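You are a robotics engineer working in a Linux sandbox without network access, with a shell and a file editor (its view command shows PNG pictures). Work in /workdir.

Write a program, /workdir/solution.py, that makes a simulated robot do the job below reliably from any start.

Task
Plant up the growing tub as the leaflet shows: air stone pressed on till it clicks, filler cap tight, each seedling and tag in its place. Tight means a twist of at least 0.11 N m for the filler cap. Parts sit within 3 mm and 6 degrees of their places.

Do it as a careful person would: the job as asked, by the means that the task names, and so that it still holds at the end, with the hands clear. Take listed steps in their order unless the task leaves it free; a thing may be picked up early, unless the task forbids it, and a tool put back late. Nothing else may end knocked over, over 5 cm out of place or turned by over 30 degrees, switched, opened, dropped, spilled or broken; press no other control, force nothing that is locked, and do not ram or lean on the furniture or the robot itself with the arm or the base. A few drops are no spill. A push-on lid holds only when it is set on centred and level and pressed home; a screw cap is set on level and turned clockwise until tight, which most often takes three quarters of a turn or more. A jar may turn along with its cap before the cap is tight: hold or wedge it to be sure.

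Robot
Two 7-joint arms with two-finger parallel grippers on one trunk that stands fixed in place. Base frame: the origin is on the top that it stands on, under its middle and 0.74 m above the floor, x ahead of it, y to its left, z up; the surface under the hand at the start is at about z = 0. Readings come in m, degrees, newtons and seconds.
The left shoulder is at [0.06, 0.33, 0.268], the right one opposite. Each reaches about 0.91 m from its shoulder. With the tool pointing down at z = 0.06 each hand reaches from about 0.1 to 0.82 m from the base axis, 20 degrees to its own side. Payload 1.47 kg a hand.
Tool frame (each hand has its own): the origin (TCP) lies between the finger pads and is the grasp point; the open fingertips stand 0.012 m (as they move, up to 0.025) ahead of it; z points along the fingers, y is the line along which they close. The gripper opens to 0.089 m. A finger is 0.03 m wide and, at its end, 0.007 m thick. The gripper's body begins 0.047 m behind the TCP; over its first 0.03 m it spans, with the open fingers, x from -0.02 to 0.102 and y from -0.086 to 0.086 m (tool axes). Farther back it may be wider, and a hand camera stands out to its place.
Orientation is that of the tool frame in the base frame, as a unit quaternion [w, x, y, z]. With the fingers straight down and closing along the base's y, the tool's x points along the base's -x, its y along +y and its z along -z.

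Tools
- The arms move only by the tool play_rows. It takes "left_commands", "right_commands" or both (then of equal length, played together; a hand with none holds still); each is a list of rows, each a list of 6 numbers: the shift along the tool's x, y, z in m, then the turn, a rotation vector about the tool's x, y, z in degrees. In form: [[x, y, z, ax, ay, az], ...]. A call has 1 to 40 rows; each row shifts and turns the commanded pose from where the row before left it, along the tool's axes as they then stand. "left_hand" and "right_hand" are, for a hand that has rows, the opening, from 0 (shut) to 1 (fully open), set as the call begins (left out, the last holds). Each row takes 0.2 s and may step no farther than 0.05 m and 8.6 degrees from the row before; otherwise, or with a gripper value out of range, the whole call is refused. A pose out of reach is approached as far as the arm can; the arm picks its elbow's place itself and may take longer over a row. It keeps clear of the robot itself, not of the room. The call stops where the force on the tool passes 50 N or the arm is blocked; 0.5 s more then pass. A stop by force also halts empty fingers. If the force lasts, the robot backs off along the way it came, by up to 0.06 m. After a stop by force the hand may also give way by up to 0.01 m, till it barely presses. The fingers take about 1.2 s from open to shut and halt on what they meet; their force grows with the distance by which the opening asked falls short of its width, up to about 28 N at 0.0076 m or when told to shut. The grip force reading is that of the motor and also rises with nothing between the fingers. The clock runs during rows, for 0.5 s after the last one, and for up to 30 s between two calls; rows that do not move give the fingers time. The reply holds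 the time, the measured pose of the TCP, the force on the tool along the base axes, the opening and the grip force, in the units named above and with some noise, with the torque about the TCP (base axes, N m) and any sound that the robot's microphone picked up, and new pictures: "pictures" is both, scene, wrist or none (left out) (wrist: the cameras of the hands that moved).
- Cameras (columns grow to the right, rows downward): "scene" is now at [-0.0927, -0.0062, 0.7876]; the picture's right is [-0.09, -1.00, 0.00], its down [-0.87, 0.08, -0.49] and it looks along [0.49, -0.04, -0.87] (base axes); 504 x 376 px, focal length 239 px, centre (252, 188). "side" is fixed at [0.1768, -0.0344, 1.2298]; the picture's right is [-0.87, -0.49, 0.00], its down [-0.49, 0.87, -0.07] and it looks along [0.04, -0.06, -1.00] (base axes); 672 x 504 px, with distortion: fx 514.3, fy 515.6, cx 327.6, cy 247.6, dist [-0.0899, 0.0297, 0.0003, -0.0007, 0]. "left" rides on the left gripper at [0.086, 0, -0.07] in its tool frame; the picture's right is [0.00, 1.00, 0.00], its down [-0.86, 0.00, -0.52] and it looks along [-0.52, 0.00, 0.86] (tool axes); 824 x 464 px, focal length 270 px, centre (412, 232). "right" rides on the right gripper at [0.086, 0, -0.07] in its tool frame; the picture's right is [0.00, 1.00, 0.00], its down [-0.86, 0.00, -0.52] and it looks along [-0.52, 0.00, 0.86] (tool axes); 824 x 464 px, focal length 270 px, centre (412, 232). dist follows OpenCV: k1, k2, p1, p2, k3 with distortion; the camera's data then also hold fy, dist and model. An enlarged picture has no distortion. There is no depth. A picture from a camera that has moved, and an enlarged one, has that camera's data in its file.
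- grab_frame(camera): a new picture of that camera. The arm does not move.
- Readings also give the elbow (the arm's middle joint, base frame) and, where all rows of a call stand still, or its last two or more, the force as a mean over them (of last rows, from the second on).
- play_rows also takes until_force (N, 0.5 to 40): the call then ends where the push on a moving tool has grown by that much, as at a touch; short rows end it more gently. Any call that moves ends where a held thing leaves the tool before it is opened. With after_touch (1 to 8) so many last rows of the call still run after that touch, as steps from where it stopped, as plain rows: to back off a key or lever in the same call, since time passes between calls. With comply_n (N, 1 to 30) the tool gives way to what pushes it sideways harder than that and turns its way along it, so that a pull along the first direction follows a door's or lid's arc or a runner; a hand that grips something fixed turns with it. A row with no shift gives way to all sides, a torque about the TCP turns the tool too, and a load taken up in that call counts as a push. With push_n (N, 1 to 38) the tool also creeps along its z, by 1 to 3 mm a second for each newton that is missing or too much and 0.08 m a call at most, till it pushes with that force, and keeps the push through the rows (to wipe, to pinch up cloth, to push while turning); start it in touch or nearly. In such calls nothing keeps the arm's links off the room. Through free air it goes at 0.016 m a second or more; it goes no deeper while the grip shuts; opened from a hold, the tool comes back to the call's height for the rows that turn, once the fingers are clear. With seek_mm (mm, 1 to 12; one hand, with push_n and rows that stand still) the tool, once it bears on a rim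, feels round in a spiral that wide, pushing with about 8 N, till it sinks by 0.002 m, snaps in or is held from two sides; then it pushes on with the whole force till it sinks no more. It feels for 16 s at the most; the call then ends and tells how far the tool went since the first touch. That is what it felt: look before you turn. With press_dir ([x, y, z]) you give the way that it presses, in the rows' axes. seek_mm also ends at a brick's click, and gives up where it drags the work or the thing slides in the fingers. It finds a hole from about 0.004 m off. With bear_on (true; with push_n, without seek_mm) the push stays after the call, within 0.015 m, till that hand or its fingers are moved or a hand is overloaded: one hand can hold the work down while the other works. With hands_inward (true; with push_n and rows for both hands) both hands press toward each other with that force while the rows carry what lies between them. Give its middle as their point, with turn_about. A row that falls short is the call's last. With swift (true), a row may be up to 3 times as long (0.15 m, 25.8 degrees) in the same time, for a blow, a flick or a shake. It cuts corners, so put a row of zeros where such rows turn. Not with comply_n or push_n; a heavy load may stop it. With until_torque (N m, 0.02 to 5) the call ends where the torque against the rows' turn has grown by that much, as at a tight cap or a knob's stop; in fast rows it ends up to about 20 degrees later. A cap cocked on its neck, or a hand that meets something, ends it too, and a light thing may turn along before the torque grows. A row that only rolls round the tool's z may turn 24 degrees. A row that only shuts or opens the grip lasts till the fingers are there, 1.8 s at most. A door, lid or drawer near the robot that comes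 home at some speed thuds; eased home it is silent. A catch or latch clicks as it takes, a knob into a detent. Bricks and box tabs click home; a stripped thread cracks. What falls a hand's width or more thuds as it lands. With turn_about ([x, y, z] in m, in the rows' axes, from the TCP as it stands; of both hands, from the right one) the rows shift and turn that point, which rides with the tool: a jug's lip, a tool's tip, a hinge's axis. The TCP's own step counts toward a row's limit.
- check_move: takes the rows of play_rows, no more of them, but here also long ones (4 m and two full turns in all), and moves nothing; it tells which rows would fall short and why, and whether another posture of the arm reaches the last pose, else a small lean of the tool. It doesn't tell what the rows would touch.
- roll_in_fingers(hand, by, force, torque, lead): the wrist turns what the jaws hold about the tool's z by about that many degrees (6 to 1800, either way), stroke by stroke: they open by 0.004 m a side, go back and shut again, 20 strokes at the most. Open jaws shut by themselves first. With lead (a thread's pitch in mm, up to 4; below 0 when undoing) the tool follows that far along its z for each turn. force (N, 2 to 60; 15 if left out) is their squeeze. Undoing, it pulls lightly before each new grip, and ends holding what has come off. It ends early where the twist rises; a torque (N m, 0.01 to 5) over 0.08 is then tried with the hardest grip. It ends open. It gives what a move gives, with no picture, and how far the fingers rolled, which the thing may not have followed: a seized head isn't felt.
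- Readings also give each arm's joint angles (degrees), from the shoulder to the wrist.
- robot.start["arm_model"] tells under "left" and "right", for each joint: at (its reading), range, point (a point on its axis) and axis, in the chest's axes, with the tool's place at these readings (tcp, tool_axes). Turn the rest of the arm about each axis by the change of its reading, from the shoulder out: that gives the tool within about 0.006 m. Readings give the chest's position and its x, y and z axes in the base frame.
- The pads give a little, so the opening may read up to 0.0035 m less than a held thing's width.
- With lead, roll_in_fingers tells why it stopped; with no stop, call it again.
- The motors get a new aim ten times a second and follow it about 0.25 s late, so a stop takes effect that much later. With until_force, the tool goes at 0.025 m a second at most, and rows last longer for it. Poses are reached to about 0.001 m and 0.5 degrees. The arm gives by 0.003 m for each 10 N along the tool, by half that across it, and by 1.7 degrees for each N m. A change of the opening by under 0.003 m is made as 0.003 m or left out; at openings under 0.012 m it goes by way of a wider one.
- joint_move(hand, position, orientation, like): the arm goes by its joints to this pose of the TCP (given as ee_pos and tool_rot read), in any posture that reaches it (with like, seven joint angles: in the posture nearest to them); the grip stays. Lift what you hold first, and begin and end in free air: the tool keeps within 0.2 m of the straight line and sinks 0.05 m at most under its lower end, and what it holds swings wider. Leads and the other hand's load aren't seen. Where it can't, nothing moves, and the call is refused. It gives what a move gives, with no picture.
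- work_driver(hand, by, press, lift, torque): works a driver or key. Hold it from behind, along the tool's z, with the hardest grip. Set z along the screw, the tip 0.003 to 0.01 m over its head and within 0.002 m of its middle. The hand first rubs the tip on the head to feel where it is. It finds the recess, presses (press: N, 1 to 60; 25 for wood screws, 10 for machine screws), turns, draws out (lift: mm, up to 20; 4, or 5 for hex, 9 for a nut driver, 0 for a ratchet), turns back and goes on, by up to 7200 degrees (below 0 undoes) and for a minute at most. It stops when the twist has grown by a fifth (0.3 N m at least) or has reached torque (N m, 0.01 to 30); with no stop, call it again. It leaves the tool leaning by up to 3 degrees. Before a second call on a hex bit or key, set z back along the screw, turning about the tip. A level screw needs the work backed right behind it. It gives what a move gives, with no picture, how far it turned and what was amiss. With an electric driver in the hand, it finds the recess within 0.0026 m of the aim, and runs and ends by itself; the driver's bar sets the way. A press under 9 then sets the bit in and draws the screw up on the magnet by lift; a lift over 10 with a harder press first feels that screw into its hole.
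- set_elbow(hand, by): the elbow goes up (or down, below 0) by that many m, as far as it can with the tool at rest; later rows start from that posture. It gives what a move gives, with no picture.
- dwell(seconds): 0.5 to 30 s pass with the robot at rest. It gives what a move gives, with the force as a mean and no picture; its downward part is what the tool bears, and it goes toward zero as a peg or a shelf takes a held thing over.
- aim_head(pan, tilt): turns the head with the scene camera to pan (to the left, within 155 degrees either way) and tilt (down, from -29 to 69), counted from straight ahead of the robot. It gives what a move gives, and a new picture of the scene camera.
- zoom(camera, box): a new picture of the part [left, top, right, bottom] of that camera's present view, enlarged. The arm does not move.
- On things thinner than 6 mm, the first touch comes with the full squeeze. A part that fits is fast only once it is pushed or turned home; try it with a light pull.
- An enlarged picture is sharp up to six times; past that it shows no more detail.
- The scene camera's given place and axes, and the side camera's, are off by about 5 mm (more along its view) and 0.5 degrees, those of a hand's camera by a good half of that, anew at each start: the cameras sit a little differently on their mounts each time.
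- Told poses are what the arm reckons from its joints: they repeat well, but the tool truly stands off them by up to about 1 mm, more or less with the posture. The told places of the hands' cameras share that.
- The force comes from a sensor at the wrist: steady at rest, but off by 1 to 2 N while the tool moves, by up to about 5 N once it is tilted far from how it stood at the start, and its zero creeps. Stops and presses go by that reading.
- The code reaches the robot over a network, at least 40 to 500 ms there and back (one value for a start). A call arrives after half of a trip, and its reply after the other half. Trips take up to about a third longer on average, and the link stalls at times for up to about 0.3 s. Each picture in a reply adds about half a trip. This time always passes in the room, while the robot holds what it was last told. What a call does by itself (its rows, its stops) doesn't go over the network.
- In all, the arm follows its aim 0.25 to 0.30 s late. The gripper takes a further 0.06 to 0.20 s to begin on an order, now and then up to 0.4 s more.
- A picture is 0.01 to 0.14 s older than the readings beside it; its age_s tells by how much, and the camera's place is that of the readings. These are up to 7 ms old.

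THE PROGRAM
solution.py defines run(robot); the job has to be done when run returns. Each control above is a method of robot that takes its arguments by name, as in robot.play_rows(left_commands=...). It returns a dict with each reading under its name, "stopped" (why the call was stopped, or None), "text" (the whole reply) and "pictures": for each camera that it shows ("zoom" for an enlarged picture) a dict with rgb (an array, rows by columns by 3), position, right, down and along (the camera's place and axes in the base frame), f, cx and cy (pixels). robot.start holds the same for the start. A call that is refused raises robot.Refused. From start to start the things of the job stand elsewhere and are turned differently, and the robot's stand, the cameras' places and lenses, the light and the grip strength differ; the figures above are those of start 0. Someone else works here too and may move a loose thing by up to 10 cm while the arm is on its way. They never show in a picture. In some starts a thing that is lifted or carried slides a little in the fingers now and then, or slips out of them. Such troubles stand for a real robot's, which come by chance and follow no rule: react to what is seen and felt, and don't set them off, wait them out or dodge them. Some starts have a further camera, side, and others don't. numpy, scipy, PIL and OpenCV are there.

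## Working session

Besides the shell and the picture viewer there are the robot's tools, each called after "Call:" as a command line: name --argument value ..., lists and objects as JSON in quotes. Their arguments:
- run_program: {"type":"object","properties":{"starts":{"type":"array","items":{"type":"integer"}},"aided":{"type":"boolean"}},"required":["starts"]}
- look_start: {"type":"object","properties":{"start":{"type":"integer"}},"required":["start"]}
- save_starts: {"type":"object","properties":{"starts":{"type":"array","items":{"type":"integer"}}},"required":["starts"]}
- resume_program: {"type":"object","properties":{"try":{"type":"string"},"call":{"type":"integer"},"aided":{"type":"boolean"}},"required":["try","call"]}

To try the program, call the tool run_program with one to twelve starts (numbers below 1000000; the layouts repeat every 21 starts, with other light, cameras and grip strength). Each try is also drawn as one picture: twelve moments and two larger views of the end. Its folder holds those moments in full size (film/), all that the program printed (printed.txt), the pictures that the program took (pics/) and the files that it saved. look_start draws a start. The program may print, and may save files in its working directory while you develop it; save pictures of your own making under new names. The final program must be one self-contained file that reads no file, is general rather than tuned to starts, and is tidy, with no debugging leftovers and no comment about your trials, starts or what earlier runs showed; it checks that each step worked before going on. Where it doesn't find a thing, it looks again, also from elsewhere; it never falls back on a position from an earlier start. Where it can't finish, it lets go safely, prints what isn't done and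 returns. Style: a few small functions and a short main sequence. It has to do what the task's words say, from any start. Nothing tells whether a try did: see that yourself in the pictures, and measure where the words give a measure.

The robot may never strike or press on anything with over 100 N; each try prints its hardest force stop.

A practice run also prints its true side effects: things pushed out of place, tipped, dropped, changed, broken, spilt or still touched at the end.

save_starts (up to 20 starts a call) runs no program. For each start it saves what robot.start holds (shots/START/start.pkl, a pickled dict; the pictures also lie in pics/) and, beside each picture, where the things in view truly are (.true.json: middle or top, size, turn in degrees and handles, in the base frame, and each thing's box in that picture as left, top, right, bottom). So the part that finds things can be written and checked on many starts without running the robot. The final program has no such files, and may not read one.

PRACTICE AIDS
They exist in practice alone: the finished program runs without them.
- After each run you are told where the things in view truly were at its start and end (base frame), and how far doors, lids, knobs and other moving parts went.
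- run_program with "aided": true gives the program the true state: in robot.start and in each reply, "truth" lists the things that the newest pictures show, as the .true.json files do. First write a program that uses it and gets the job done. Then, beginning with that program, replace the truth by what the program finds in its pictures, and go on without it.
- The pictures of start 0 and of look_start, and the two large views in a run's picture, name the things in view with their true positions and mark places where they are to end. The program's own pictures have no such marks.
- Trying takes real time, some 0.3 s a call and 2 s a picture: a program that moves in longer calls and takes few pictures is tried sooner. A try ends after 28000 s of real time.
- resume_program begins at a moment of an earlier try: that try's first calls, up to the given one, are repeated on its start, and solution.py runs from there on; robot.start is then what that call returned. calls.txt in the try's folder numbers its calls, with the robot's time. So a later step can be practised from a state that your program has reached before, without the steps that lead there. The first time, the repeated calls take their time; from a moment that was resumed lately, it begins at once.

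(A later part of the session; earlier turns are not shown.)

```bash
cd /workdir; cat src/f_plan.py
```

```text
# ---------------------------------------------------------------- planning

AMPLE = 0.012
WIDE, NARROW = 0.026, 0.013
TURNS = np.arange(0, 360, 15)
SWINGS = (0, -25, 25, -50, 50, -85, 85)
LEANS = (0, 12, -12, 24, -24, 36, -36, -42, 48, 58, 70)


@dataclass
class Carry:
    """One way to take a thing to a seat: the grip in the thing's frame and the postures above both ends."""
    score: float
    arm: Arm
    grip: np.ndarray
    width: float
    gap: float
    first: np.ndarray
    last: np.ndarray
    seat: Thing


def grips(room, source, lean, seat):
    """Tool poses on a part with level jaws and a lean, the fingertips clear of the ground; and its width."""
    kind, holds = source.kind, []
    width = 2 * kind.radius if source.flat else kind.width
    tips = slab(0.015, width / 2 + 0.015, tip_length(width))
    floors = [(source.pose, room.ground(kind, source.middle) + (0 if source.flat else 0.003))]
    floors += [(pose(), kind.grip_height if seat.base else 0.005)] * int(seat.upright)
    for turn in TURNS[::12] + 90 * source.flat if kind in TAGS else TURNS:
        up = (source.pose @ pose(yaw=turn))[2, :3]
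        grip = pose(0, 0, kind.grip_height + 0.006, turn, np.degrees(np.arctan2(up[0], up[2])) - lean, 180)
        grip = grip @ pose(z=0.008 - tip_length(width))
        for frame, floor in floors:
            grip[:3, 3] += frame[2, :3] * max(0, floor - moved(frame @ grip, tips)[:, 2].min())
        holds += [grip] * int(abs(up[1]) < 0.2 and (grip[2, 2] < 0.03 or not seat.upright))
    return np.array(holds), width


def end_grips(room, source, lean, seat):
    """The same for a cylinder that lies on its side and is taken by its two ends."""
    kind = source.kind
    centre = pose(*source.middle, heading(source.pose[:3, 2]))
    holds = [inv(source.pose) @ centre @ pose(0, 0, 0, turn, -lean, 180) @ pose(0.006, 0, -tip_length(kind.height))
             for turn in (90, -90) if kind in (STONE, CAP) and abs(source.pose[2, 2]) < 0.2 and not seat.upright]
    return np.array(holds), kind.height


def stances(room, arm, tools, gap, without=None):
    """For each tool pose, the best posture above it and a score for the free space on the way down."""
    swings = np.repeat(SWINGS, len(tools))
    low = np.tile(tools, (len(SWINGS), 1, 1))
    high = at_height(low, HOVER)
    above, reached = arm.inverse(high, arm.guess(high, swings))
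    below, also_reached = arm.inverse(low, above)
    space = np.where(reached & also_reached, AMPLE, -1)
    for Q in (above, below):
        spare = np.minimum(Q - EASY_RANGE[0], EASY_RANGE[1] - Q).min(1)
        space = np.minimum.reduce([space, room.margin(arm, Q, gap, without), spare * 0.001])
    score = np.where(space > -0.003, np.minimum(space, 3 * space - 0.01), -1)
    for snag in arm.snags:
        near = norm(low[:, :2, 3] - snag[:2, 3], axis=1) < 0.03
        score -= near * np.where((low[:, :3, :3] * snag[:3, :3]).sum((1, 2)) > 2.9, 0.008, 0.0015)
    score -= 4e-5 * np.abs(swings) + 1e-5 * np.abs(above[:, 6])
    best = score.reshape(len(SWINGS), -1).argmax(0) * len(tools) + np.arange(len(tools))
    return above[best], score[best]


def ways_round(seat, grip):
    """The turns of a seat in which a gripped thing can be set on it, from above and with level jaws."""
    seats = [replace(seat, offset=seat.offset @ pose(yaw=turn)) for turn in (TURNS if seat.kind.round else TURNS[::12])]
    seats = [seat for seat in seats if abs((seat.pose @ grip)[2, 1]) < 0.2 and (seat.pose @ grip)[2, 2] < 0.03]
    return seats if seat.upright else [seat.spun(turn) for seat in seats for turn in TURNS]


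def best_carry(room, thing, source, seat, leans, known):
    """The best single carry of a thing from a source to a seat, with either arm. Known stances are reused."""
    best = Carry(-1, *[None] * 7)
    for style, play, lean, arm in itertools.product((grips, end_grips), (WIDE, NARROW), leans, room.arms):
        cost = 1e-3 * abs(lean) ** 0.4 + 0.003 * (play == NARROW) + 0.003 * (style is end_grips)
        if best.score > AMPLE - cost or max(apart(arm.foot, source.pose), apart(arm.foot, seat.pose)) > 0.85:
            continue
        holds, width = style(room, source, lean, seat)
        key = source, arm, play, holds.tobytes()
        if key not in known:
            known[key] = stances(room, arm, source.pose @ holds, width + play, thing) if len(holds) else (holds, holds)
        first, taking = known[key]
        for i in np.argsort(-taking)[:2 - source.upright if thing.kind.round else 6]:
            seats = ways_round(seat, holds[i]) if 1.1 * taking[i] + 0.1 * AMPLE - cost > best.score else []
            if seats:
                last, setting = stances(room, arm, np.array([s.pose @ holds[i] for s in seats]), width + NARROW, thing)
                j = setting.argmax()
                score = min(taking[i], setting[j]) + 0.1 * (taking[i] + setting[j]) - cost
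                if score > best.score:
                    best = Carry(score, arm, holds[i], width, width + play, first[i], last[j], seats[j])
    return best


def stopovers(room, thing, goal):
    """Free seats where a thing can be set down to be taken anew, handiest first."""
    kind = thing.kind
    stands = [seat for seat in room.vacant(thing) if min(apart(seat.pose, T) for T in (goal, thing.pose)) > 0.02]
    if not (kind.round or thing.flat):
        return stands
    places = grid((0.35, room.end + 0.58), 0.25, 0.5, 0, 0.025).reshape(-1, 3)
    space = ground_gap(places, room.blocks(thing)) - kind.radius
    reach = np.min([np.abs(norm(places - arm.foot[:3, 3], axis=1) - 0.4) for arm in room.arms], 0)
    worth = np.minimum(space, 0.06) - 0.15 * norm(places - (thing.pose + goal)[:3, 3] / 2, axis=1)
    worth[(space < 0.02) | (reach > 0.22)] = -1
    spots = []
    while len(spots) < 16 and worth.max() > -1:
        spots.append(pose(*places[worth.argmax()]))
        worth[norm(places - spots[-1][:3, 3], axis=1) < 0.07] = -1
    standing = stands if thing.flat else [Thing(kind, spot) for spot in spots]
    lying = pose(z=0.001) @ list(resting(kind))[1][1]
    return standing + [Thing(kind, spot @ lying) for spot in spots if not thing.upright]


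def plan(room, thing, seat):
    """The next carry that brings a thing nearer to its seat: straight there, or to a stopover."""
    kind, known = thing.kind, {}
    last_leans = LEANS if kind in TAGS else LEANS[:1] if kind is CAP else LEANS[:3]
    ready = kind in TAGS or (room.ground(kind, thing.middle) == 0 if kind is LID else thing.upright)
    best = best_carry(room, thing, thing, seat, last_leans * int(ready), known)
    for stopover in stopovers(room, thing, seat.pose):
        if best.score > 0.006:
            break
        carry = best_carry(room, thing, thing, stopover, LEANS, known)
        if carry.score > best.score:
            righted = Thing(kind, pose(*stopover.middle[:2]))
            after = (seat, last_leans) if stopover.upright or kind in TAGS else (righted, LEANS)
            carry.score = min(carry.score, best_carry(room, thing, carry.seat, *after, known).score - 0.003)
            best = max(best, carry, key=lambda option: option.score)
    return best


def ways_out(room, thing):
    """The shifts that bring a thing farther from its neighbours and the arms' feet, each with its gain."""
    ground = room.ground(thing.kind, thing.middle)
    walls = [solid for solid in room.blocks(thing) if solid[-1] > ground + 0.005]
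    shunned = walls + [block(arm.foot, 0, 0, 0, 0.13) for arm in room.arms]
    outline = silhouette(thing.body, thing.middle + [0, 0, 99], 16)[0]
    for way in ring(1, 0, count=48):
        shifts = np.outer(np.arange(0, 0.16, 0.01), way)
        gaps, space = (np.array([ground_gap(outline + shift, blocks).min() for shift in shifts]) for blocks in (walls, shunned))
        free = (gaps > min(gaps[0], 0.004) - 0.002) & [room.holds_up(thing.kind, thing.middle + shift, ground) for shift in shifts]
        gains = np.minimum.accumulate(free) * (space.clip(None, 0.06) - space[0] - 0.1 * norm(shifts, axis=1))
        if gains.max() > 0.008:
            yield gains.max(), shifts[gains.argmax()]


def plan_shove(room, thing):
    """The best of many ways to push a thing into the open with shut fingers: arm, posture, tool pose and shift."""
    hand, tips, options = np.vstack([finger_spheres(0), HAND_BODY]), slab(0.015, 0.007, tip_length(0)), []
    for gain, shift in ways_out(room, thing):
        behind = pose(*thing.middle[:2], thing.body[:, 2].min(), heading(shift))
        behind = behind @ pose(moved(inv(behind), thing.body)[:, 0].min(), 0, min(0.006, 0.3 * np.ptp(thing.body[:, 2])))
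        draws = room.random.uniform([-0.028, -0.007, -45, -45, 0], [-0.01, 0.007, 45, 45, 4], (300, 5))
        tools = np.array([behind @ pose(x, y, 0, 0, pitch, roll) @ pose(0, 0, tip_length(0), 90 * int(turn), 0, 180)
                          for x, y, pitch, roll, turn in draws])
        tools[:, 2, 3] += behind[2, 3] - moved(tools, tips)[..., 2].min(1)
        space = np.min([clearance(moved(tools, hand[:, :3]) + share * shift, hand[:, 3], room.blocks(thing if share else None))
                        for share in (0, 0.25, 0.5, 0.75, 1)], 0)
        worth = gain - 2e-4 * (norm(draws[:, 2:4], axis=1) + draws[:, 2].clip(0)) - np.abs(draws[:, 1]) + 5 * space.clip(None, 0.005)
        options += [(worth[i], tools[i], shift) for i in np.argsort(-worth)[:25] if space[i] > -0.001]
    best, best_shove = -0.5, None
    for arm in room.arms if options else ():
        worth, tools, shifts = map(np.array, zip(*sorted(options, key=lambda option: -option[0])[:300]))
        postures, first = stances(room, arm, tools, 0)
        last = stances(room, arm, np.array([pose(*shift) for shift in shifts]) @ tools, 0, thing)[1]
        worth += np.minimum(first, last)
        if worth.max() > best:
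            i = worth.argmax()
            best, best_shove = worth[i], (arm, postures[i], tools[i], shifts[i])
    return best_shove
```

```bash
cd /workdir; cat src/g_find.py
```

```text
# ---------------------------------------------------------------- finding things

PROUD = {CAP: 0.006, STONE: 0.002}
SUNK = {POT: 0.027, GREEN: 0.036, PURPLE: 0.036, ORANGE: 0.016, WHITE: 0.016}
SNUG = [0.002, 0.002, 0.0005, 2, 3, 4]


def level(play):
    """How far a fit may move something that stays on its ground."""
    return [play, play, 0, 400 * play, 0, 0]


def bare_outlines(room, thing):
    """A thing's outlines, less those that its seated parts cover, and with the air stone on its barb."""
    parts = [part for part in room.things if part.base is thing and not part.away]
    outlines = thing.kind.outlines[:1] + [(body, name) for body, name in thing.kind.outlines[1:] if all(
        norm(body.mean(0)[:2] - part.offset[:2, 3]) > 0.01 for part in parts)]
    return outlines + [(moved(part.offset, STONE.outlines[0][0]), None) for part in parts if part.kind is STONE]


def locate(room, thing, views):
    """Measure a thing where it is thought to stand. The last view has to show it."""
    outlines = bare_outlines(room, thing)
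    if thing.kind is not LID and room.ground(thing.kind, thing.middle) > 0.006 * (thing.kind is TUB):
        outlines = [(body, None) for body, _ in outlines]
    fits = [fit(views, outlines, thing.pose, level(0.01), 0.01)]
    if thing.kind.round and fits[0][1][-1] < 0.8:
        fits += [fit(views, outlines, pose(*shift) @ thing.pose, level(0.004), 0.004)
                 for shift in [(0, 0), *ring(0.005, 0, count=5)]]
    T, shares = max(fits, key=lambda option: option[1].mean() - 15 * apart(option[0], thing.pose))
    NOTE("locate", thing, T, shares)
    if shares[-1] < 0.4:
        raise Setback(f"the {thing.kind.name} is not where it was")
    thing.offset = T


def signed(kind, T, views):
    """How plainly a part's sign shows where it should, from -0.2 to 0.1."""
    if not kind.sign:
        return 0
    name, *points = kind.sign
    facing = [view for view in views if points[0][0, 2] > 0 or unit((inv(T) @ view.told)[:3, 3])[2] < -0.35]
    shown = [[hue(name, view.colours(moved(T, spots)[None])) for spots in points] for view in facing]
    marks = np.array([np.percentile(inner, 80) - outer.mean() for inner, outer in shown])
    return np.nan_to_num(np.nanmean(np.clip(marks - 0.26, -0.2, 0.1)))


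def likeness(guess, views, spread):
    """How well the pictures bear out a guess about a part, and the pose that fits them best."""
    floor = SUNK.get(guess.kind, 0) if guess.base else 0
    outlines = [(np.maximum(body, [-1, -1, floor]), None) for body, _ in guess.kind.outlines]
    T, shares = fit(views, outlines, guess.pose, spread, 0.004 + spread[0])
    return np.sort(shares)[len(views) // 3:].mean() + signed(guess.kind, T, views), T


def explore(room):
    """Look over the bench with both hand cameras, each time from somewhat other places."""
    views, shift = [], (0, -12, 8)[next(room.rounds) % 3]
    for arm in reversed(room.arms):
        own = []
        for posture in room.lookouts(arm, np.array([60, 35, 10, -20]) + shift) + [arm.rest]:
            room.travel(arm, posture)
            own.append(room.look(arm))
        bench = grid((0.25, 0.3 * arm.foot[1, 3]), 0.2, 0.33, 0, 0.01)
        arm.grey = arm.grey + np.nanmedian([view.colours(bench) for view in own], axis=(0, 1, 2))
        views += own
    return views


def look_around(room, arm, place):
    """Pictures of a place from three sides, each from high up and from as low as the hand can go."""
    turns, rises = np.tile(TURNS, 3), np.repeat([0, 0.04, 0.08], len(TURNS))
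    tools = np.array([place @ pose(0, 0, rise, turn, roll=180) @ pose(x=0.04) for turn, rise in zip(turns, rises)])
    postures, scores = stances(room, arm, tools, FULL_GAP)
    picks, views, spread = [], [], np.where(scores > 0.003, 120.0, -999)
    while len(picks) < 3 and spread.max() > 20:
        picks.append((spread - 500 * rises + 1000 * scores).argmax())
        spread = np.minimum(spread, np.abs(wrapped(turns - turns[picks[-1]])))
    for i in sorted(picks, key=lambda i: postures[i, 6]):
        room.travel(arm, postures[i])
        views.append(room.look(arm))
        if tools[i, 2, 3] < HOVER - 0.03:
            arm.lower(tools[i], FULL_GAP)
            views.append(room.look(arm))
            arm.rise()
    return views


def sightings(room, thing, views, centre, half_x, half_y):
    """Where and how a lost thing may be lying in an area, best first, with the scores."""
    found, others = [], [other for other in room.things if not other.away and other is not thing]
    taken = room.fixtures + [solid for other in others if other.kind is LEAFLET for solid in other.blocks()]
    levels = {0} | {room.ground(thing.kind, other.middle) for other in others if other.kind in (TUB, LID)}
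    for z, (kind, frame) in itertools.product(levels, resting(thing.kind)):
        for score, T in candidates(kind, views, centre, half_x, half_y, z):
            for turn in (0, 180)[:2 - kind.round]:
                guess = Thing(thing.kind, T @ pose(yaw=turn) @ frame)
                if (room.ground(thing.kind, guess.middle) == z and ground_gap(guess.middle[None], taken) > 0
                        and not is_other(guess, others)):
                    found.append((score + signed(thing.kind, guess.pose, views), guess))
    return sorted(found, key=lambda entry: -entry[0])


def is_other(guess, others):
    """Whether a small part that is known already stands at that place."""
    return any(norm((other.middle - guess.middle)[:2 if other.kind is guess.kind else 3]) < 0.022
               for other in others if other.kind.radius < 0.03)


def recognise(room, thing, views, place):
    """The best guess of how a thing lies near a place, and how well the pictures bear it out."""
    kind, half = thing.kind, 0.09 + thing.kind.radius
    guesses = [replace(seat, offset=seat.offset @ pose(z=PROUD.get(kind, 0), pitch=lean))
               for seat in room.vacant(thing) if seat.base and apart(seat.pose, place) < half
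               for lean in ((0, -7, 7) if kind in TAGS else (0,))]
    for base in {guess.base for guess in guesses if kind is not LID}:
        base.offset = fit(views, bare_outlines(room, base), base.pose, level(0.01), 0.01)[0]
    for _, guess in sightings(room, thing, views, place[:2, 3], half, half)[:12]:
        lying = kind.round and 1 < tilt(guess.pose) < 179
        guesses += [guess.spun(turn) for turn in ((0, 45, 90, 135) if lying else (0,))]
    options = [(0, None)]
    for guess in guesses:
        score, T = likeness(guess, views, level(0.001 if guess.base else 0.006))
        if not guess.base or apart(T, guess.pose) < 0.003:
            options.append((score, guess if guess.base else Thing(kind, T)))
    for guess in guesses if max(score for score, _ in options) < 0.8 else ():
        score, T = likeness(guess, views, SNUG if guess.base else [0.006] * 3 + [10] * 3)
        if guess.base:
            options.append((score + 0.02, replace(guess, offset=inv(guess.base.pose) @ T) if kind in TAGS else guess))
        else:
            options.append((score - 0.05, Thing(kind, T)))
    return max(options, key=lambda option: option[0])


def identify(room, thing, places):
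    """Look closely at one place after another till it is plain how a thing lies. Returns whether it was found."""
    best, best_guess = 0.7, None
    for place in places:
        place, views = pose(*place[:2, 3], room.ground(thing.kind, place[:3, 3]) + 0.1), []
        for arm in sorted(room.arms, key=lambda arm: abs(apart(arm.foot, place) - 0.4)):
            views += look_around(room, arm, place) if len(views) < 3 else []
        score, guess = recognise(room, thing, views, place) if views else (0, None)
        NOTE("identify", thing, guess.pose if guess else place, score, len(views), guess.base.kind.name if guess and guess.base else "")
        if score > best:
            best, best_guess = score, guess
        if best > 0.85 or best_guess and best_guess.base:
            break
    if best_guess:
        thing.offset, thing.base, thing.away = best_guess.offset, best_guess.base, False
    return best_guess is not None


def search(room, thing, views):
    """Find a lost thing: where the wide views show its like, where it was last, or in a free seat."""
    leads = sightings(room, thing, views, *room.bench) + [(0.8, thing)] + [(0.5, seat) for seat in room.vacant(thing)]
    places = []
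    for _, lead in sorted(leads, key=lambda lead: 0.5 * apart(lead[1].pose, thing.pose) - lead[0]):
        places += [pose(*lead.middle)] * all(apart(lead.pose, place) > 0.06 for place in places)
    if not identify(room, thing, places[:7]):
        raise Setback(f"a {thing.kind.name} is not in sight")


def take_stock(room, views):
    """Find the large things anew, and mark the small ones as away that don't show where they were."""
    taken = list(room.fixtures)
    for kind in (TUB, LID, LEAFLET, HOLDER, CAP, STONE, GREEN, PURPLE, POT):
        wanted = [thing for thing in room.all(kind) if not thing.base and not (thing.away and room.job)]
        found = wanted and candidates(kind, views, *room.bench, wanted[0].pose[2, 3])
        for thing in wanted:
            small = kind.radius < 0.03
            reach = 0.015 if small and room.job else 9
            T = next((T for score, T in found if score > 0.55 and apart(T, thing.pose) < reach
                      and ground_gap(T[None, :3, 3], taken) > 0.012), None)
            if T is None and not small and not room.job:
                raise Setback(f"the {kind.name} is not in sight")
            if T is not None:
                T = T @ pose(yaw=180 * (kind is not LEAFLET and T[:3, 0] @ thing.pose[:3, 0] < 0))
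                thing.offset = fit(views, bare_outlines(room, thing), T, level(0.01), 0.012)[0]
            thing.away = T is None and small
            taken += thing.blocks()


def list_tags(holder, views):
    """The holder's four tags; the two redder ones are the orange ones."""
    places = [pose(x, 0, 0.012) for x in (-0.072, -0.024, 0.024, 0.072)]
    head = grid((0, 0), 0.01, 0.01, 0, 0.004)[..., [0, 2, 1]] + [0, 0, 0.053]
    redness = [np.nanmedian([hue("red", view.colours(moved(holder.pose @ place, head))) for view in views])
               for place in places]
    return [Thing(ORANGE if rank >= 2 else WHITE, place, holder)
            for place, rank in zip(places, np.argsort(np.argsort(redness)))]


def calibrate(room, arm, far_views):
    """Learn how a hand's camera sits, from pictures of the tub or the lid."""
    thing = min(room.all(TUB, LID), key=lambda thing: apart(arm.foot, thing.pose) + 0.15 * (thing.kind is LID))
    views = look_around(room, arm, thing.pose @ pose(z=thing.kind.height + 0.07))
    own = [view for view in far_views if view.arm is arm]
    thing.offset, shares = fit(own + views, thing.kind.outlines, thing.pose, level(0.01), 0.01, calibrate=arm)
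    NOTE("calibrate", thing, thing.pose, shares.round(2), arm.mount)
    if shares[-len(views):].min() < 0.4:
        raise Setback(f"the {thing.kind.name} did not stay where it was")
    return views


def face_tube(tub, views):
    """Turn the tub's frame so that its air tube leads off along +y."""
    ridges = []
    for side in (1, -1):
        strip = hue("bright", mosaic(views, moved(tub.pose, grid((0, 0.038 * side), 0.014, 0.016, 0.009, 0.002))))
        ridges.append(np.nanmean(strip[3:-3].max(0) - np.maximum(strip[0], strip[-1])))
    tub.offset = tub.offset @ pose(yaw=180 * int(np.argmax(ridges)))
    NOTE("tube", tub, tub.pose, *ridges)


def list_job(tub, lid):
    """The leaflet's steps, in order. The lid's frame has the air tube at +y once it is on."""
    return ([Thing(STONE, pose(z=0.018), tub), Thing(LID, pose(z=0.075), tub), Thing(CAP, pose(z=0.025), lid)]
            + [Thing(POT, pose(x, y, -0.012), lid) for x, y in HOLES]
            + [Thing(PURPLE if y > 0 else GREEN, pose(x, y, -0.009), lid) for x, y in HOLES]
            + [Thing(ORANGE if x > 0 else WHITE, pose(x, y, 0.014), lid) for x, y in SLOTS])


def survey(room):
    """Find all parts, calibrate both cameras and list the job."""
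    kinds = [TUB, LID, HOLDER, LEAFLET, CAP, STONE] + [GREEN, PURPLE] * 2 + [POT] * 4
    tub, lid, holder, *_ = room.things = [Thing(kind, pose(0.3), away=True) for kind in kinds]
    room.explored = False
    views = explore(room)
    take_stock(room, views)
    room.things += list_tags(holder, views)
    room.explored = True
    face_tube(tub, [view for arm in room.arms for view in calibrate(room, arm, views)])
    room.job, room.stands = list_job(tub, lid), [replace(thing) for thing in room.all(LID, *TAGS)]


def regroup(room):
    """Look over the bench again and find whatever has moved, slipped or fallen."""
    views = explore(room)
    take_stock(room, views)
    for thing in room.things:
        if thing.away:
            search(room, thing, views)
```

```bash
cd /workdir; cat src/h_steps.py; cat tmp/dbg.py; cat build.sh
```

```text
# ---------------------------------------------------------------- handling

NEAR = 0.042
PATIENCE = 24
NUDGES = [(0, 0), *ring(0.002, 0, count=6)[[0, 3, 1, 4, 2, 5]]]


def holds(carry):
    return abs(carry.arm.read("finger_gap") - carry.width) < min(0.005, 0.6 * carry.width)


def check_hold(carry):
    if not holds(carry):
        raise Setback(f"the {carry.seat.kind.name} is not in the fingers")


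def grip_seen(carry, view):
    """The grip as the picture shows it: the part may have slid between the fingers."""
    kind, tool = carry.seat.kind, carry.arm.tool
    if kind in TAGS:
        spread = [0, 0.001, 0, 0, 0, 0] if carry.width == kind.width else [0.002, 0.001, 0.001, 0, 4, 2]
    else:
        spread = [0.001] * 3 + [2 * (kind is LID)] * 2 + [0]
    outlines = [(body, None) for body, _ in kind.outlines]
    T, shares = fit([view], outlines, tool @ inv(carry.grip), spread, 0.006, axes=tool)
    NOTE("in hand", Thing(kind, tool @ inv(carry.grip)), T, shares)
    if shares[0] < 0.7 and kind is LID:
        raise Setback("the lid has shifted in the fingers")
    return inv(T) @ tool if shares[0] > 0.7 else carry.grip


def take(room, thing, carry):
    """Go down over a thing, measuring it on the way, and take hold of it."""
    arm, kind, views = carry.arm, thing.kind, []
    room.travel(arm, carry.first)
    top = kind.height - kind.grip_height if thing.upright else 0.03
    for rise in (0.06, 0.02):
        arm.reach(pose(z=top + rise) @ thing.pose @ carry.grip, carry.gap)
        views.append(room.look(arm))
        locate(room, thing.base or thing, views)
    if not thing.flat:
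        arm.reach(thing.pose @ carry.grip)
        arm.play([STILL], gap=0)
    else:
        arm.reach(pose(z=0.003) @ thing.pose @ carry.grip, carry.width + NARROW)
        arm.press(4, 14)
        arm.press(4, 8, gap=0)
    check_hold(carry)
    footprint = silhouette(kind.outlines[0][0], np.array([0, 0, 99]), 24)[0] * [1, 1, 0]
    arm.load = [np.c_[moved(inv(carry.grip), footprint), np.full(len(footprint), 0.01)]]


def settle(arm, seat, grip):
    """Let a held thing down gently. Where it catches, press lightly, then try a little aside, and last feel round."""
    kind = seat.kind
    home = (seat.pose @ grip)[2, 3] + (0.009 if kind in TAGS or not seat.base else PROUD.get(kind, 0) + 0.003)
    for nudge in NUDGES:
        if arm.lower(pose(z=-0.006) @ seat.pose @ pose(*nudge) @ grip, force=2.5, step=0.00125) < 0.001:
            raise Setback(f"the {kind.name} finds nothing to rest on")
        NOTE("short", seat, arm.tool @ inv(grip))
        if seat.base and (kind in TAGS or arm.tool[2, 3] > home):
            arm.press(8, 12)
            NOTE("short", seat, arm.tool @ inv(grip))
        if arm.tool[2, 3] < home:
            return
        arm.slide(pose(z=0.005) @ arm.tool, 0.002)
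    arm.press(10, 2, seek_mm=4)
    NOTE("short", seat, arm.tool @ inv(grip))
    if arm.tool[2, 3] > home + 0.002:
        raise Setback(f"the {kind.name} does not go into its place")


def bring(room, carry):
    """Carry the held thing over its seat, measure both, and set it in."""
    arm, seat, views = carry.arm, carry.seat, []
    arm.rise()
    room.travel(arm, carry.last)
    for near in (False, True):
        check_hold(carry)
        views.append(room.look(arm))
        if seat.base and seat.kind is not LID:
            locate(room, seat.base, views)
        grip = grip_seen(carry, views[-1])
        if not near:
            arm.lower(pose(z=NEAR) @ seat.pose @ grip)
    arm.clicked = False
    settle(arm, seat, grip)
    check_hold(carry)


def press_home(arm):
    for force in (22, 32):
        arm.press(force, 12)
        if arm.clicked:
            return
    raise Setback("the air stone did not click")


def screw_tight(arm):
    """Turn the cap till the torque is reached. A cap that jams early or never tightens is undone again."""
    rolled, tight = 0, False
    while not tight and rolled < 1500:
        reply = arm.call("roll_in_fingers", hand=arm.side, by=900, force=20, torque=0.2, lead=3)
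        rolled, tight = rolled + max(float(reply["fingers rolled"]), 100), "torque asked for" in reply["text"]
        NOTE("rolled", rolled, arm.tool[2, 3] * 1000)
    if not tight or rolled < 400:
        arm.call("roll_in_fingers", hand=arm.side, by=-min(rolled + 200, 1000), force=20, lead=-3)
        raise Setback("the filler cap did not screw down")


def put_back(room, thing, carry):
    """Take a thing that is still held back to where it came from, or else set it down gently."""
    try:
        check_hold(carry)
        bring(room, carry)
    except Setback:
        if holds(carry):
            carry.arm.lower(at_height(carry.arm.tool, 0.02), force=3)
    thing.offset, thing.base = carry.arm.tool @ inv(carry.grip), None


def check_seat(room, arm, thing, fallen):
    """Look whether a thing sits as it was put; in doubt, look more closely how it lies."""
    view = room.look(arm)
    if thing.kind is LID:
        T, shares = fit([view], LID.outlines, thing.pose, [0.01, 0.01, 0.005, 4, 2, 2])
        NOTE("check", thing, T, shares)
        if shares[0] < 0.7 or abs(T[2, 3] - thing.pose[2, 3]) > 0.003 or tilt(T) > 1.2:
            raise Setback("the lid does not sit level")
        return
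    score, T = likeness(thing, [view], SNUG)
    NOTE("check", thing, T, score)
    if (fallen or score < 0.62) and not identify(room, thing, [thing.pose]):
        raise Setback(f"the {thing.kind.name} is not where it was put")


def transfer(room, thing, carry):
    """Make one carry, fasten what needs it, let go and check the result."""
    arm, seat = carry.arm, carry.seat
    fasten = seat.base and {STONE: press_home, CAP: screw_tight}.get(thing.kind)
    if seat.base and thing.kind is LID:
        locate(room, seat.base, look_around(room, arm, seat.pose @ pose(z=0.07)))
    try:
        take(room, thing, carry)
        origin, thing.away = replace(thing), True
        bring(room, carry)
        if fasten:
            fasten(arm)
    except Setback:
        if arm.load:
            put_back(room, thing, replace(carry, seat=origin, last=carry.first))
        raise
    finally:
        arm.let_go(carry.width + NARROW)
    thing.offset, thing.base, thing.away = seat.offset, seat.base, False
    if not fasten:
        check_seat(room, arm, thing, not origin.upright)


def advance(room, seat):
    """Find what is lost, or else bring a part nearer to a seat. After a setback, the parts concerned count as lost."""
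    if any(thing.away for thing in room.things):
        return regroup(room)
    spare = [thing for thing in room.all(seat.kind) if not any(map(thing.fills, room.job))]
    thing = min(spare, key=lambda thing: (thing.upright, apart(thing.pose, seat.pose)))
    try:
        carry = plan(room, thing, seat)
        NOTE("CARRY", thing.kind.name, carry.arm.side, tilt(thing.pose), "->", tilt(carry.seat.pose), "lean", 180 - tilt(thing.pose @ carry.grip), 180 - tilt(carry.seat.pose @ carry.grip), carry.score * 1000, (carry.gap - carry.width) * 1000)
        transfer(room, thing, carry)
    except Setback:
        for part in [thing] + [pot for pot in room.all(POT) if apart(pot.pose, seat.pose) < 0.01]:
            part.away = True
        raise


def open_seat(room):
    """The first seat of the job that is not filled. Once the lid is on, the tub is measured by its lid."""
    for seat in room.job:
        thing = next((thing for thing in room.things if thing.fills(seat)), None)
        if thing is None:
            return seat
        if thing.kind is LID and thing.base:
            thing.offset, thing.base = seat.pose, None
            seat.base.offset, seat.base.base = inv(seat.offset), thing
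    return None


def plant(room):
    """Work through the job in its order, by stopovers and through setbacks."""
    effort = Counter()
    while seat := open_seat(room):
        if effort[seat] > PATIENCE:
            raise Setback(f"the {seat.kind.name} could not be put in its place")
        try:
            advance(room, seat)
            effort[seat] += 1
        except Setback as setback:
            print("SETBACK", setback)
            effort[seat] += 3


def start(room):
    for _ in range(4):
        try:
            room.make_way()
            return survey(room)
        except Setback as setback:
            print("SETBACK", setback)
    raise Setback("the parts could not be found")


def run(robot):
    warnings.simplefilter("ignore", RuntimeWarning)
    room = Room(robot)
    try:
        start(room)
        plant(room)
    except Setback as setback:
        undone = [seat.kind.name for seat in room.job if not any(thing.fills(seat) for thing in room.things)]
        print(f"Stopped: {setback}. Not done: {', '.join(undone) or 'the whole job'}.")
    for arm in room.arms:
        with suppress(Setback):
            room.rest(arm)
    REC.grab_frame(camera="scene")


# ---- test harness
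import pickle, time, traceback, warnings
warnings.simplefilter("ignore"); np.set_printoptions(linewidth=400, suppress=True)
LOG = []; NOTES = []; REC = None
_print = print; _file = open('notes.txt', 'w')
def print(*a, **k): _print(*a, file=_file, flush=True)
TN={'tub':'growing tub','lid':'tub lid','green seedling':'green basil seedling','purple seedling':'purple basil seedling','orange tag':'experiment tag','white tag':'control tag'}
def NOTE(what, *a):
    out = f'[{len(LOG) - 1}] {what}'
    if a and isinstance(a[0], Thing):
        th, T = a[0], a[1]; D = inv(th.pose) @ T; a = a[2:]
        NOTES.append((len(LOG) - 1, what, th.kind.name, th.pose.copy(), T.copy()))
        out += f' {th.kind.name} d={np.round((T - th.pose)[:3, 3] * 1e3, 1)} {heading(D[:3, 0]):.1f}/{tilt(T):.1f}'
        X = [t for t in (REC.truth or []) if t['name'] == TN.get(th.kind.name, th.kind.name)]
        if X and what != 'short':
            c = (T @ pose(0, 0.008 * (th.kind is TUB), th.kind.height / 2))[:3, 3]
            t = min(X, key=lambda t: norm(c - t['centre'])); e = c - t['centre']
            out += f' ERR={np.round(e * 1e3, 1)} tilt {t["tilt"]}' + ('' if th.kind.round else f' yaw {wrapped(heading(T[:3, 0]) - t["yaw"], 180):.1f}')
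    print(out, *[np.round(x, 4 if np.ndim(x) else 2) if not isinstance(x, str) else x for x in a], flush=True)
class Rec:
    def __init__(s, robot):
        s.seen = {}; s.r = robot; s.start = robot.start; s.Refused = robot.Refused
        LOG.append(('start', {}, robot.start)); s.truth = robot.start.get('truth')
    def __getattr__(s, name):
        def f(**kw):
            try: r = getattr(s.r, name)(**kw)
            except s.r.Refused as e:
                print('   REFUSED', name, e, kw.get('like')); raise
            q = dict(r)
            q['pictures'] = {k: dict(p, rgb=cv2.imencode('.jpg', p['rgb'], [1, 95, cv2.IMWRITE_JPEG_SAMPLING_FACTOR, cv2.IMWRITE_JPEG_SAMPLING_FACTOR_444])[1]) for k, p in r.get('pictures', {}).items()}
            LOG.append((name, kw, q)); s.truth = r.get('truth') or s.truth; s.seen.update({(t['name'], round(t['centre'][0], 2), round(t['centre'][1], 2)): t for t in r.get('truth', [])})
            extra = [l[:150] for l in r.get('text', '').split('\n') if 'heard' in l or 'reach' in l or 'left the' in l]
            if r.get('stopped') or extra: print('     [%d] t=%s' % (len(LOG) - 1, r.get('t')), name, str(r.get('stopped')).split(': ', 1)[-1][:45], [e for e in extra if e[:7] != 'stopped'])
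            return r
        return f
_run = run
def run(robot):
    global REC
    REC = Rec(robot); t0 = time.time()
    try: _run(REC)
    except Exception: print(traceback.format_exc())
    finally:
        pickle.dump(LOG, open('log.pkl', 'wb')); pickle.dump(NOTES, open('notes.pkl', 'wb'))
        _print('calls', len(LOG), 't', LOG[-1][2].get('t'), 'real', round(time.time() - t0))
STATES = {}
_advance = advance
def advance(room, seat):
    ix = lambda t: None if t is None else room.things.index(t)
    enc = lambda ts: [(t.kind.name, t.offset.tolist(), ix(t.base), t.away) for t in ts]
    STATES[len(LOG) - 1] = dict(things=enc(room.things), job=enc(room.job), stands=enc(room.stands), end=float(room.end),
        arms=[(a.mount.tolist(), a.grey.tolist(), a.rest.tolist(), [s.tolist() for s in a.snags]) for a in room.arms],
        model=REC.start["arm_model"], chest=list(REC.start["chest position"]))
    pickle.dump(STATES, open('states.pkl', 'wb'))
    return _advance(room, seat)
def restore(robot, S):
    import types
    robot.start = dict(robot.start, arm_model=S["model"], pictures={"right": None}); robot.start["chest position"] = S["chest"]
    g = globals(); g["bench_end"] = lambda v: S["end"]; view = Room.view; Room.view = lambda *a: None
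    room = Room(robot); Room.view = view; room.explored = True
    K = {k.name: k for k in (TUB, LID, LEAFLET, HOLDER, CAP, STONE, GREEN, PURPLE, POT, ORANGE, WHITE)}
    for name in ("things", "job", "stands"):
        setattr(room, name, [Thing(K[n], np.array(o), None, away) for n, o, b, away in S[name]])
        for t, (_, _, b, _) in zip(getattr(room, name), S[name]): t.base = None if b is None else room.things[b]
    for a, (m, gr, r, sn) in zip(room.arms, S["arms"]): a.mount, a.grey, a.rest, a.snags = np.array(m), np.array(gr), np.array(r), [np.array(s) for s in sn]
    return room
cd /workdir; cat src/*.py tmp/dbg.py > solution.py; python3 -m py_compile solution.py && wc -l solution.py
```

```bash
cd /workdir; cat tmp/ev.py; cat tmp/sv.py; cat tmp/ed.py; cat tmp/mk.py; ls tmp | head -150; ls -la tmp/ids.pkl
```

```text
import sys,re; sys.path.insert(0,'/workdir/tmp')
from s4 import *
C=pickle.load(open('/workdir/tmp/ids.pkl','rb')); cache={}
def case(j):
    c=C[j]
    if c['d'] not in cache: cache.clear(); cache[c['d']]=Lazy(c['d'])
    Z=cache[c['d']]; room=Z.at(c['n']); th=room.things[c['k']]; th.away=True
    views=[Z(i) for i in c['ix']]
    return c,room,th,views,pose(*c['place'][:2],0.1)
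if __name__=='__main__':
    ims=[]
    for j in map(int,sys.argv[1:]):
        c,room,th,views,place=case(j); t=time.time()
        score,g=recognise(room,th,views,place); T=c['t']
        print(j,c['name'],'was',c['score'],round(c['err']*1e3),'now',round(score,2),g and (g.middle.round(3).tolist(),round(tilt(g.pose)),'low',round(g.body[:,2].min()*1e3)),'err',round(norm(g.middle-T['centre'])*1e3) if T and g else None,T and T['tilt'],f'{time.time()-t:.0f}s',flush=True)
        if g:
            v=min(views,key=lambda v:norm(v.project(g.middle[None])[0]-[412,200])); h=200 if th.kind is LID else 60
            im=cv2.resize(crop(v,pose(*g.middle),[(g.kind.outlines,g.pose)],h),(200,200)); cv2.putText(im,str(j),(2,14),0,.5,(255,255,0)); ims.append(im)
    sheet(ims,7)
import sys,types,glob,warnings,time; sys.path.insert(0,'/workdir/tmp')
from logs import *; from truths import truth; from PIL import Image
warnings.simplefilter('ignore')
for f in sorted(glob.glob('/workdir/src/*.py')): exec(compile(open(f).read(),f,'exec'))
def replay(d,upto=None):
    """room and all views of a run"""
    L=load(d); st=L[0][2]; room=Room(types.SimpleNamespace(start=st)); rd=room.arms[0].readings; V=[]
    for i,(n,kw,r) in enumerate(L[:upto]):
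        rd.update(r)
        for a in room.arms:
            if a.side in r.get('pictures',{}): V.append(room.view(a,r['pictures'][a.side])); V[-1].i=i; V[-1].truth=r.get('truth',[]); V[-1].gap=a.read('finger_gap')
    return room,V,L
def survey(s):
    room,V,L=replay(sorted(glob.glob(f'/workdir/runs/01[12]_start{s}'))[-1].split('/')[-1])
    for a in room.arms:
        c=np.concatenate([v.colours(grid((.25,a.foot[1,3]*.3),.2,.33,0,.01)).reshape(-1,3) for v in V if v.arm is a]); a.grey=np.nanmedian(c,0)
    tr={}
    for n,kw,r in L:
        for t in r.get('truth',[]): tr[(t['name'],tuple(np.round(t['centre'],2)))]=t
    return room,V,list(tr.values())
END=[-.55,-.85,-.55,-.85,-.45,-.65,-.45,-.85,-.65,-.75,-.55,-.85,-.85,-.55,-.75,-.55,-.55,-.45,-.45,-.85,-.45]
NAMES={'tub':'growing tub','lid':'tub lid','green seedling':'green basil seedling','purple seedling':'purple basil seedling','orange tag':'experiment tag','white tag':'control tag'}
def picture(v,items=(),dim=True):
    im=(np.exp(v.layers[...,:3])-8).clip(0,255).astype(np.uint8)
    if dim: im[v.layers[...,3]<9]=im[v.layers[...,3]<9]*.75+20
    im=np.ascontiguousarray(im)
    for outl,T in items:
        for body,name in outl:
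            P,_=silhouette(moved(T,body),v.camera()[:3,3],90); uv=v.project(P)
            for q in uv[np.abs(uv).max(1)<3000]: cv2.rectangle(im,(int(round(q[0])),int(round(q[1]))),(int(round(q[0])),int(round(q[1]))),(0,255,0),-1)
    return im
def sheet(ims,cols=4,sc=1,fn='/workdir/tmp/m.png'):
    ims=[cv2.resize(im,None,fx=sc,fy=sc,interpolation=cv2.INTER_AREA if sc<1 else cv2.INTER_NEAREST) for im in ims]
    while len(ims)%cols: ims.append(ims[0]*0)
    Image.fromarray(np.vstack([np.hstack(ims[i:i+cols]) for i in range(0,len(ims),cols)])).save(fn)
K={k.name:k for k in (TUB,LID,LEAFLET,HOLDER,CAP,STONE,GREEN,PURPLE,POT,ORANGE,WHITE)}
def NOTE(*a): pass
def full(d):
    """replay with mounts and notes"""
    import re,os
    room,V,L=replay(d); N=pickle.load(open(f'/workdir/runs/{d}/notes.pkl','rb'))
    f=f'/workdir/runs/{d}/notes.txt'; f=f if os.path.exists(f) else f'/workdir/runs/{d}/printed.txt'
    ms=[np.array(re.findall(r'\[([^\[]*)\]\s*$',l)[0].split(),float) for l in open(f) if ' calibrate ' in l]
    for a,m in zip(room.arms,ms): a.mount=m
    return room,{v.i:v for v in V},L,N
def crop(v,T,items=(),h=80):
    c=v.project(T[None,:3,3])[0].astype(int); im=np.pad(picture(v,items),((300,300),(300,300),(0,0)))
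    return im[c[1]+300-h:c[1]+300+h,c[0]+300-h:c[0]+300+h]
def greys(room,V):
    for a in room.arms:
        own=[v for v in V.values() if v.arm is a][1:6]; a.grey=np.nanmedian([v.colours(grid((.25,.3*a.foot[1,3]),.2,.33,0,.01)) for v in own],axis=(0,1,2))
def true_of(v,name,T):
    X=[t for t in v.truth if t['name']==NAMES.get(name,name)]
    return min(X,key=lambda t:norm(T[:2,3]-t['centre'][:2])) if X else None
class Lazy:
    """views on demand; room restored from the states of the run"""
    def __init__(s,d):
        import os
        s.L=L=pickle.load(open(f'/workdir/runs/{d}/log.pkl','rb')); s.d=d
        s.N=pickle.load(open(f'/workdir/runs/{d}/notes.pkl','rb'))
        f=f'/workdir/runs/{d}/states.pkl'; s.S=pickle.load(open(f,'rb')) if os.path.exists(f) else {}
        s.room=Room(types.SimpleNamespace(start=L[0][2])); s.rd=s.room.arms[0].readings
        s.ix={side:[i for i,(n,kw,r) in enumerate(L) if i and side in r.get('pictures',{})] for side in ('left','right')}
        if s.S: s.at(min(s.S))
    def at(s,call):
        S=s.S[max(k for k in s.S if k<=call)]; room=s.room; room.explored=True
        for name in ("things","job","stands"):
            setattr(room,name,[Thing(K[n],np.array(o),None,away) for n,o,b,away in S[name]])
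            for t,(_,_,b,_) in zip(getattr(room,name),S[name]): t.base=None if b is None else room.things[b]
        for a,(m,gr,r,sn) in zip(room.arms,S["arms"]): a.mount,a.grey,a.rest,a.snags=np.array(m),np.array(gr),np.array(r),[np.array(x) for x in sn]
        s.go(call); return room
    def go(s,i):
        for k in range(max(0,i-3),i+1): s.rd.update({a:b for a,b in s.L[k][2].items() if a!='pictures'})
    def __call__(s,i):
        s.go(i); r=s.L[i][2]
        side=[k for k in r['pictures'] if k in('left','right')][0]; p=dict(r['pictures'][side])
        if p['rgb'].ndim<3: p['rgb']=cv2.imdecode(p['rgb'],1)
        v=s.room.view(s.room.arms[side=='right'],p); v.i=i; v.truth=r.get('truth',[]); return v
    def views(s,a,b): return [s(i) for i in sorted(s.ix['left']+s.ix['right']) if a<=i<=b]
def sub(f,a,b):
    f='/workdir/'+f; t=open(f).read(); assert a in t,(f,a); open(f,'w').write(t.replace(a,b))
def cut(f,a,b,new):
    f='/workdir/'+f; t=open(f).read(); i=t.index(a); j=t.index(b,i+1) if b else len(t); open(f,'w').write(t[:i]+new+t[j:])
# mk.py RUN CALL probe.py : resume harness with STATE + probe body
import sys,pickle,glob
S=pickle.load(open(f'/workdir/runs/{sys.argv[1]}/states.pkl','rb'))
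s=''.join(open(f).read() for f in sorted(glob.glob('/workdir/src/*.py')))+open('/workdir/tmp/dbg.py').read()
s+=f'\nSTATE = {S[int(sys.argv[2])]!r}\n'+open(sys.argv[3]).read()
open('/workdir/solution.py','w').write(s); compile(s,'s','exec')
a.txt
ac1.py
ac2.py
b.txt
b1.py
b2.py
b3.py
b4.py
brief.py
c1.py
cases021.pkl
ck.py
cs.py
dbg.py
drops.py
e1.py
e2.py
e3.py
e4.py
e5.py
e6.py
ed.py
ev.py
f1.py
f2.pkl
f2.py
f3.py
f4.py
f4a.txt
f4b.txt
f5.py
f6.py
f7.py
fake.py
fall.py
falls.pkl
fin.py
fin2.py
fit0.py
g1.py
g2.py
g3.py
ids.pkl
kin0.py
lay.py
layouts.pkl
lib0.py
logs.py
m.png
m2.png
m3.png
mk.py
mkid.py
mont.py
o1.py
overview.py
p1.py
p1.txt
p10.py
p2.py
p2.txt
p3.py
p4.py
p5.py
p6.py
p7.py
p8.py
p9.py
par_l.pkl
pl1.py
pl2.out
pl2.py
pl3.py
pl_a.txt
pl_b.txt
postures.pkl
probe_drop.py
probe_drop2.py
probe_self.py
probe_tag.py
q1.py
q2.py
q3.py
q4.py
q5.py
q6.py
q7.py
res.py
s1.py
s10.py
s2.py
s3.py
s4.py
s5.py
s55.py
s55b.py
s55c.py
s57.py
s6.py
s7.py
s8.py
s9.py
sc1.py
sc2.py
sc3.py
sc4.py
sc5.py
scenes0.png
scenes1.png
showpkl.py
slides.py
src021
src022
src023
src025
src027
survey0.py
sv.py
sv2.py
sv3.py
sv4.py
sv5.py
sv6.py
sv7.py
sv8.py
t1.py
t2.py
t3.py
tg.py
tg2.py
tg3.py
tg4.py
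tg5.py
tight.pkl
truths.py
v1.py
v2.py
v3.py
v4.py
v54.py
-rw-r--r-- 1 agent agent 69633 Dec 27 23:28 tmp/ids.pkl
```

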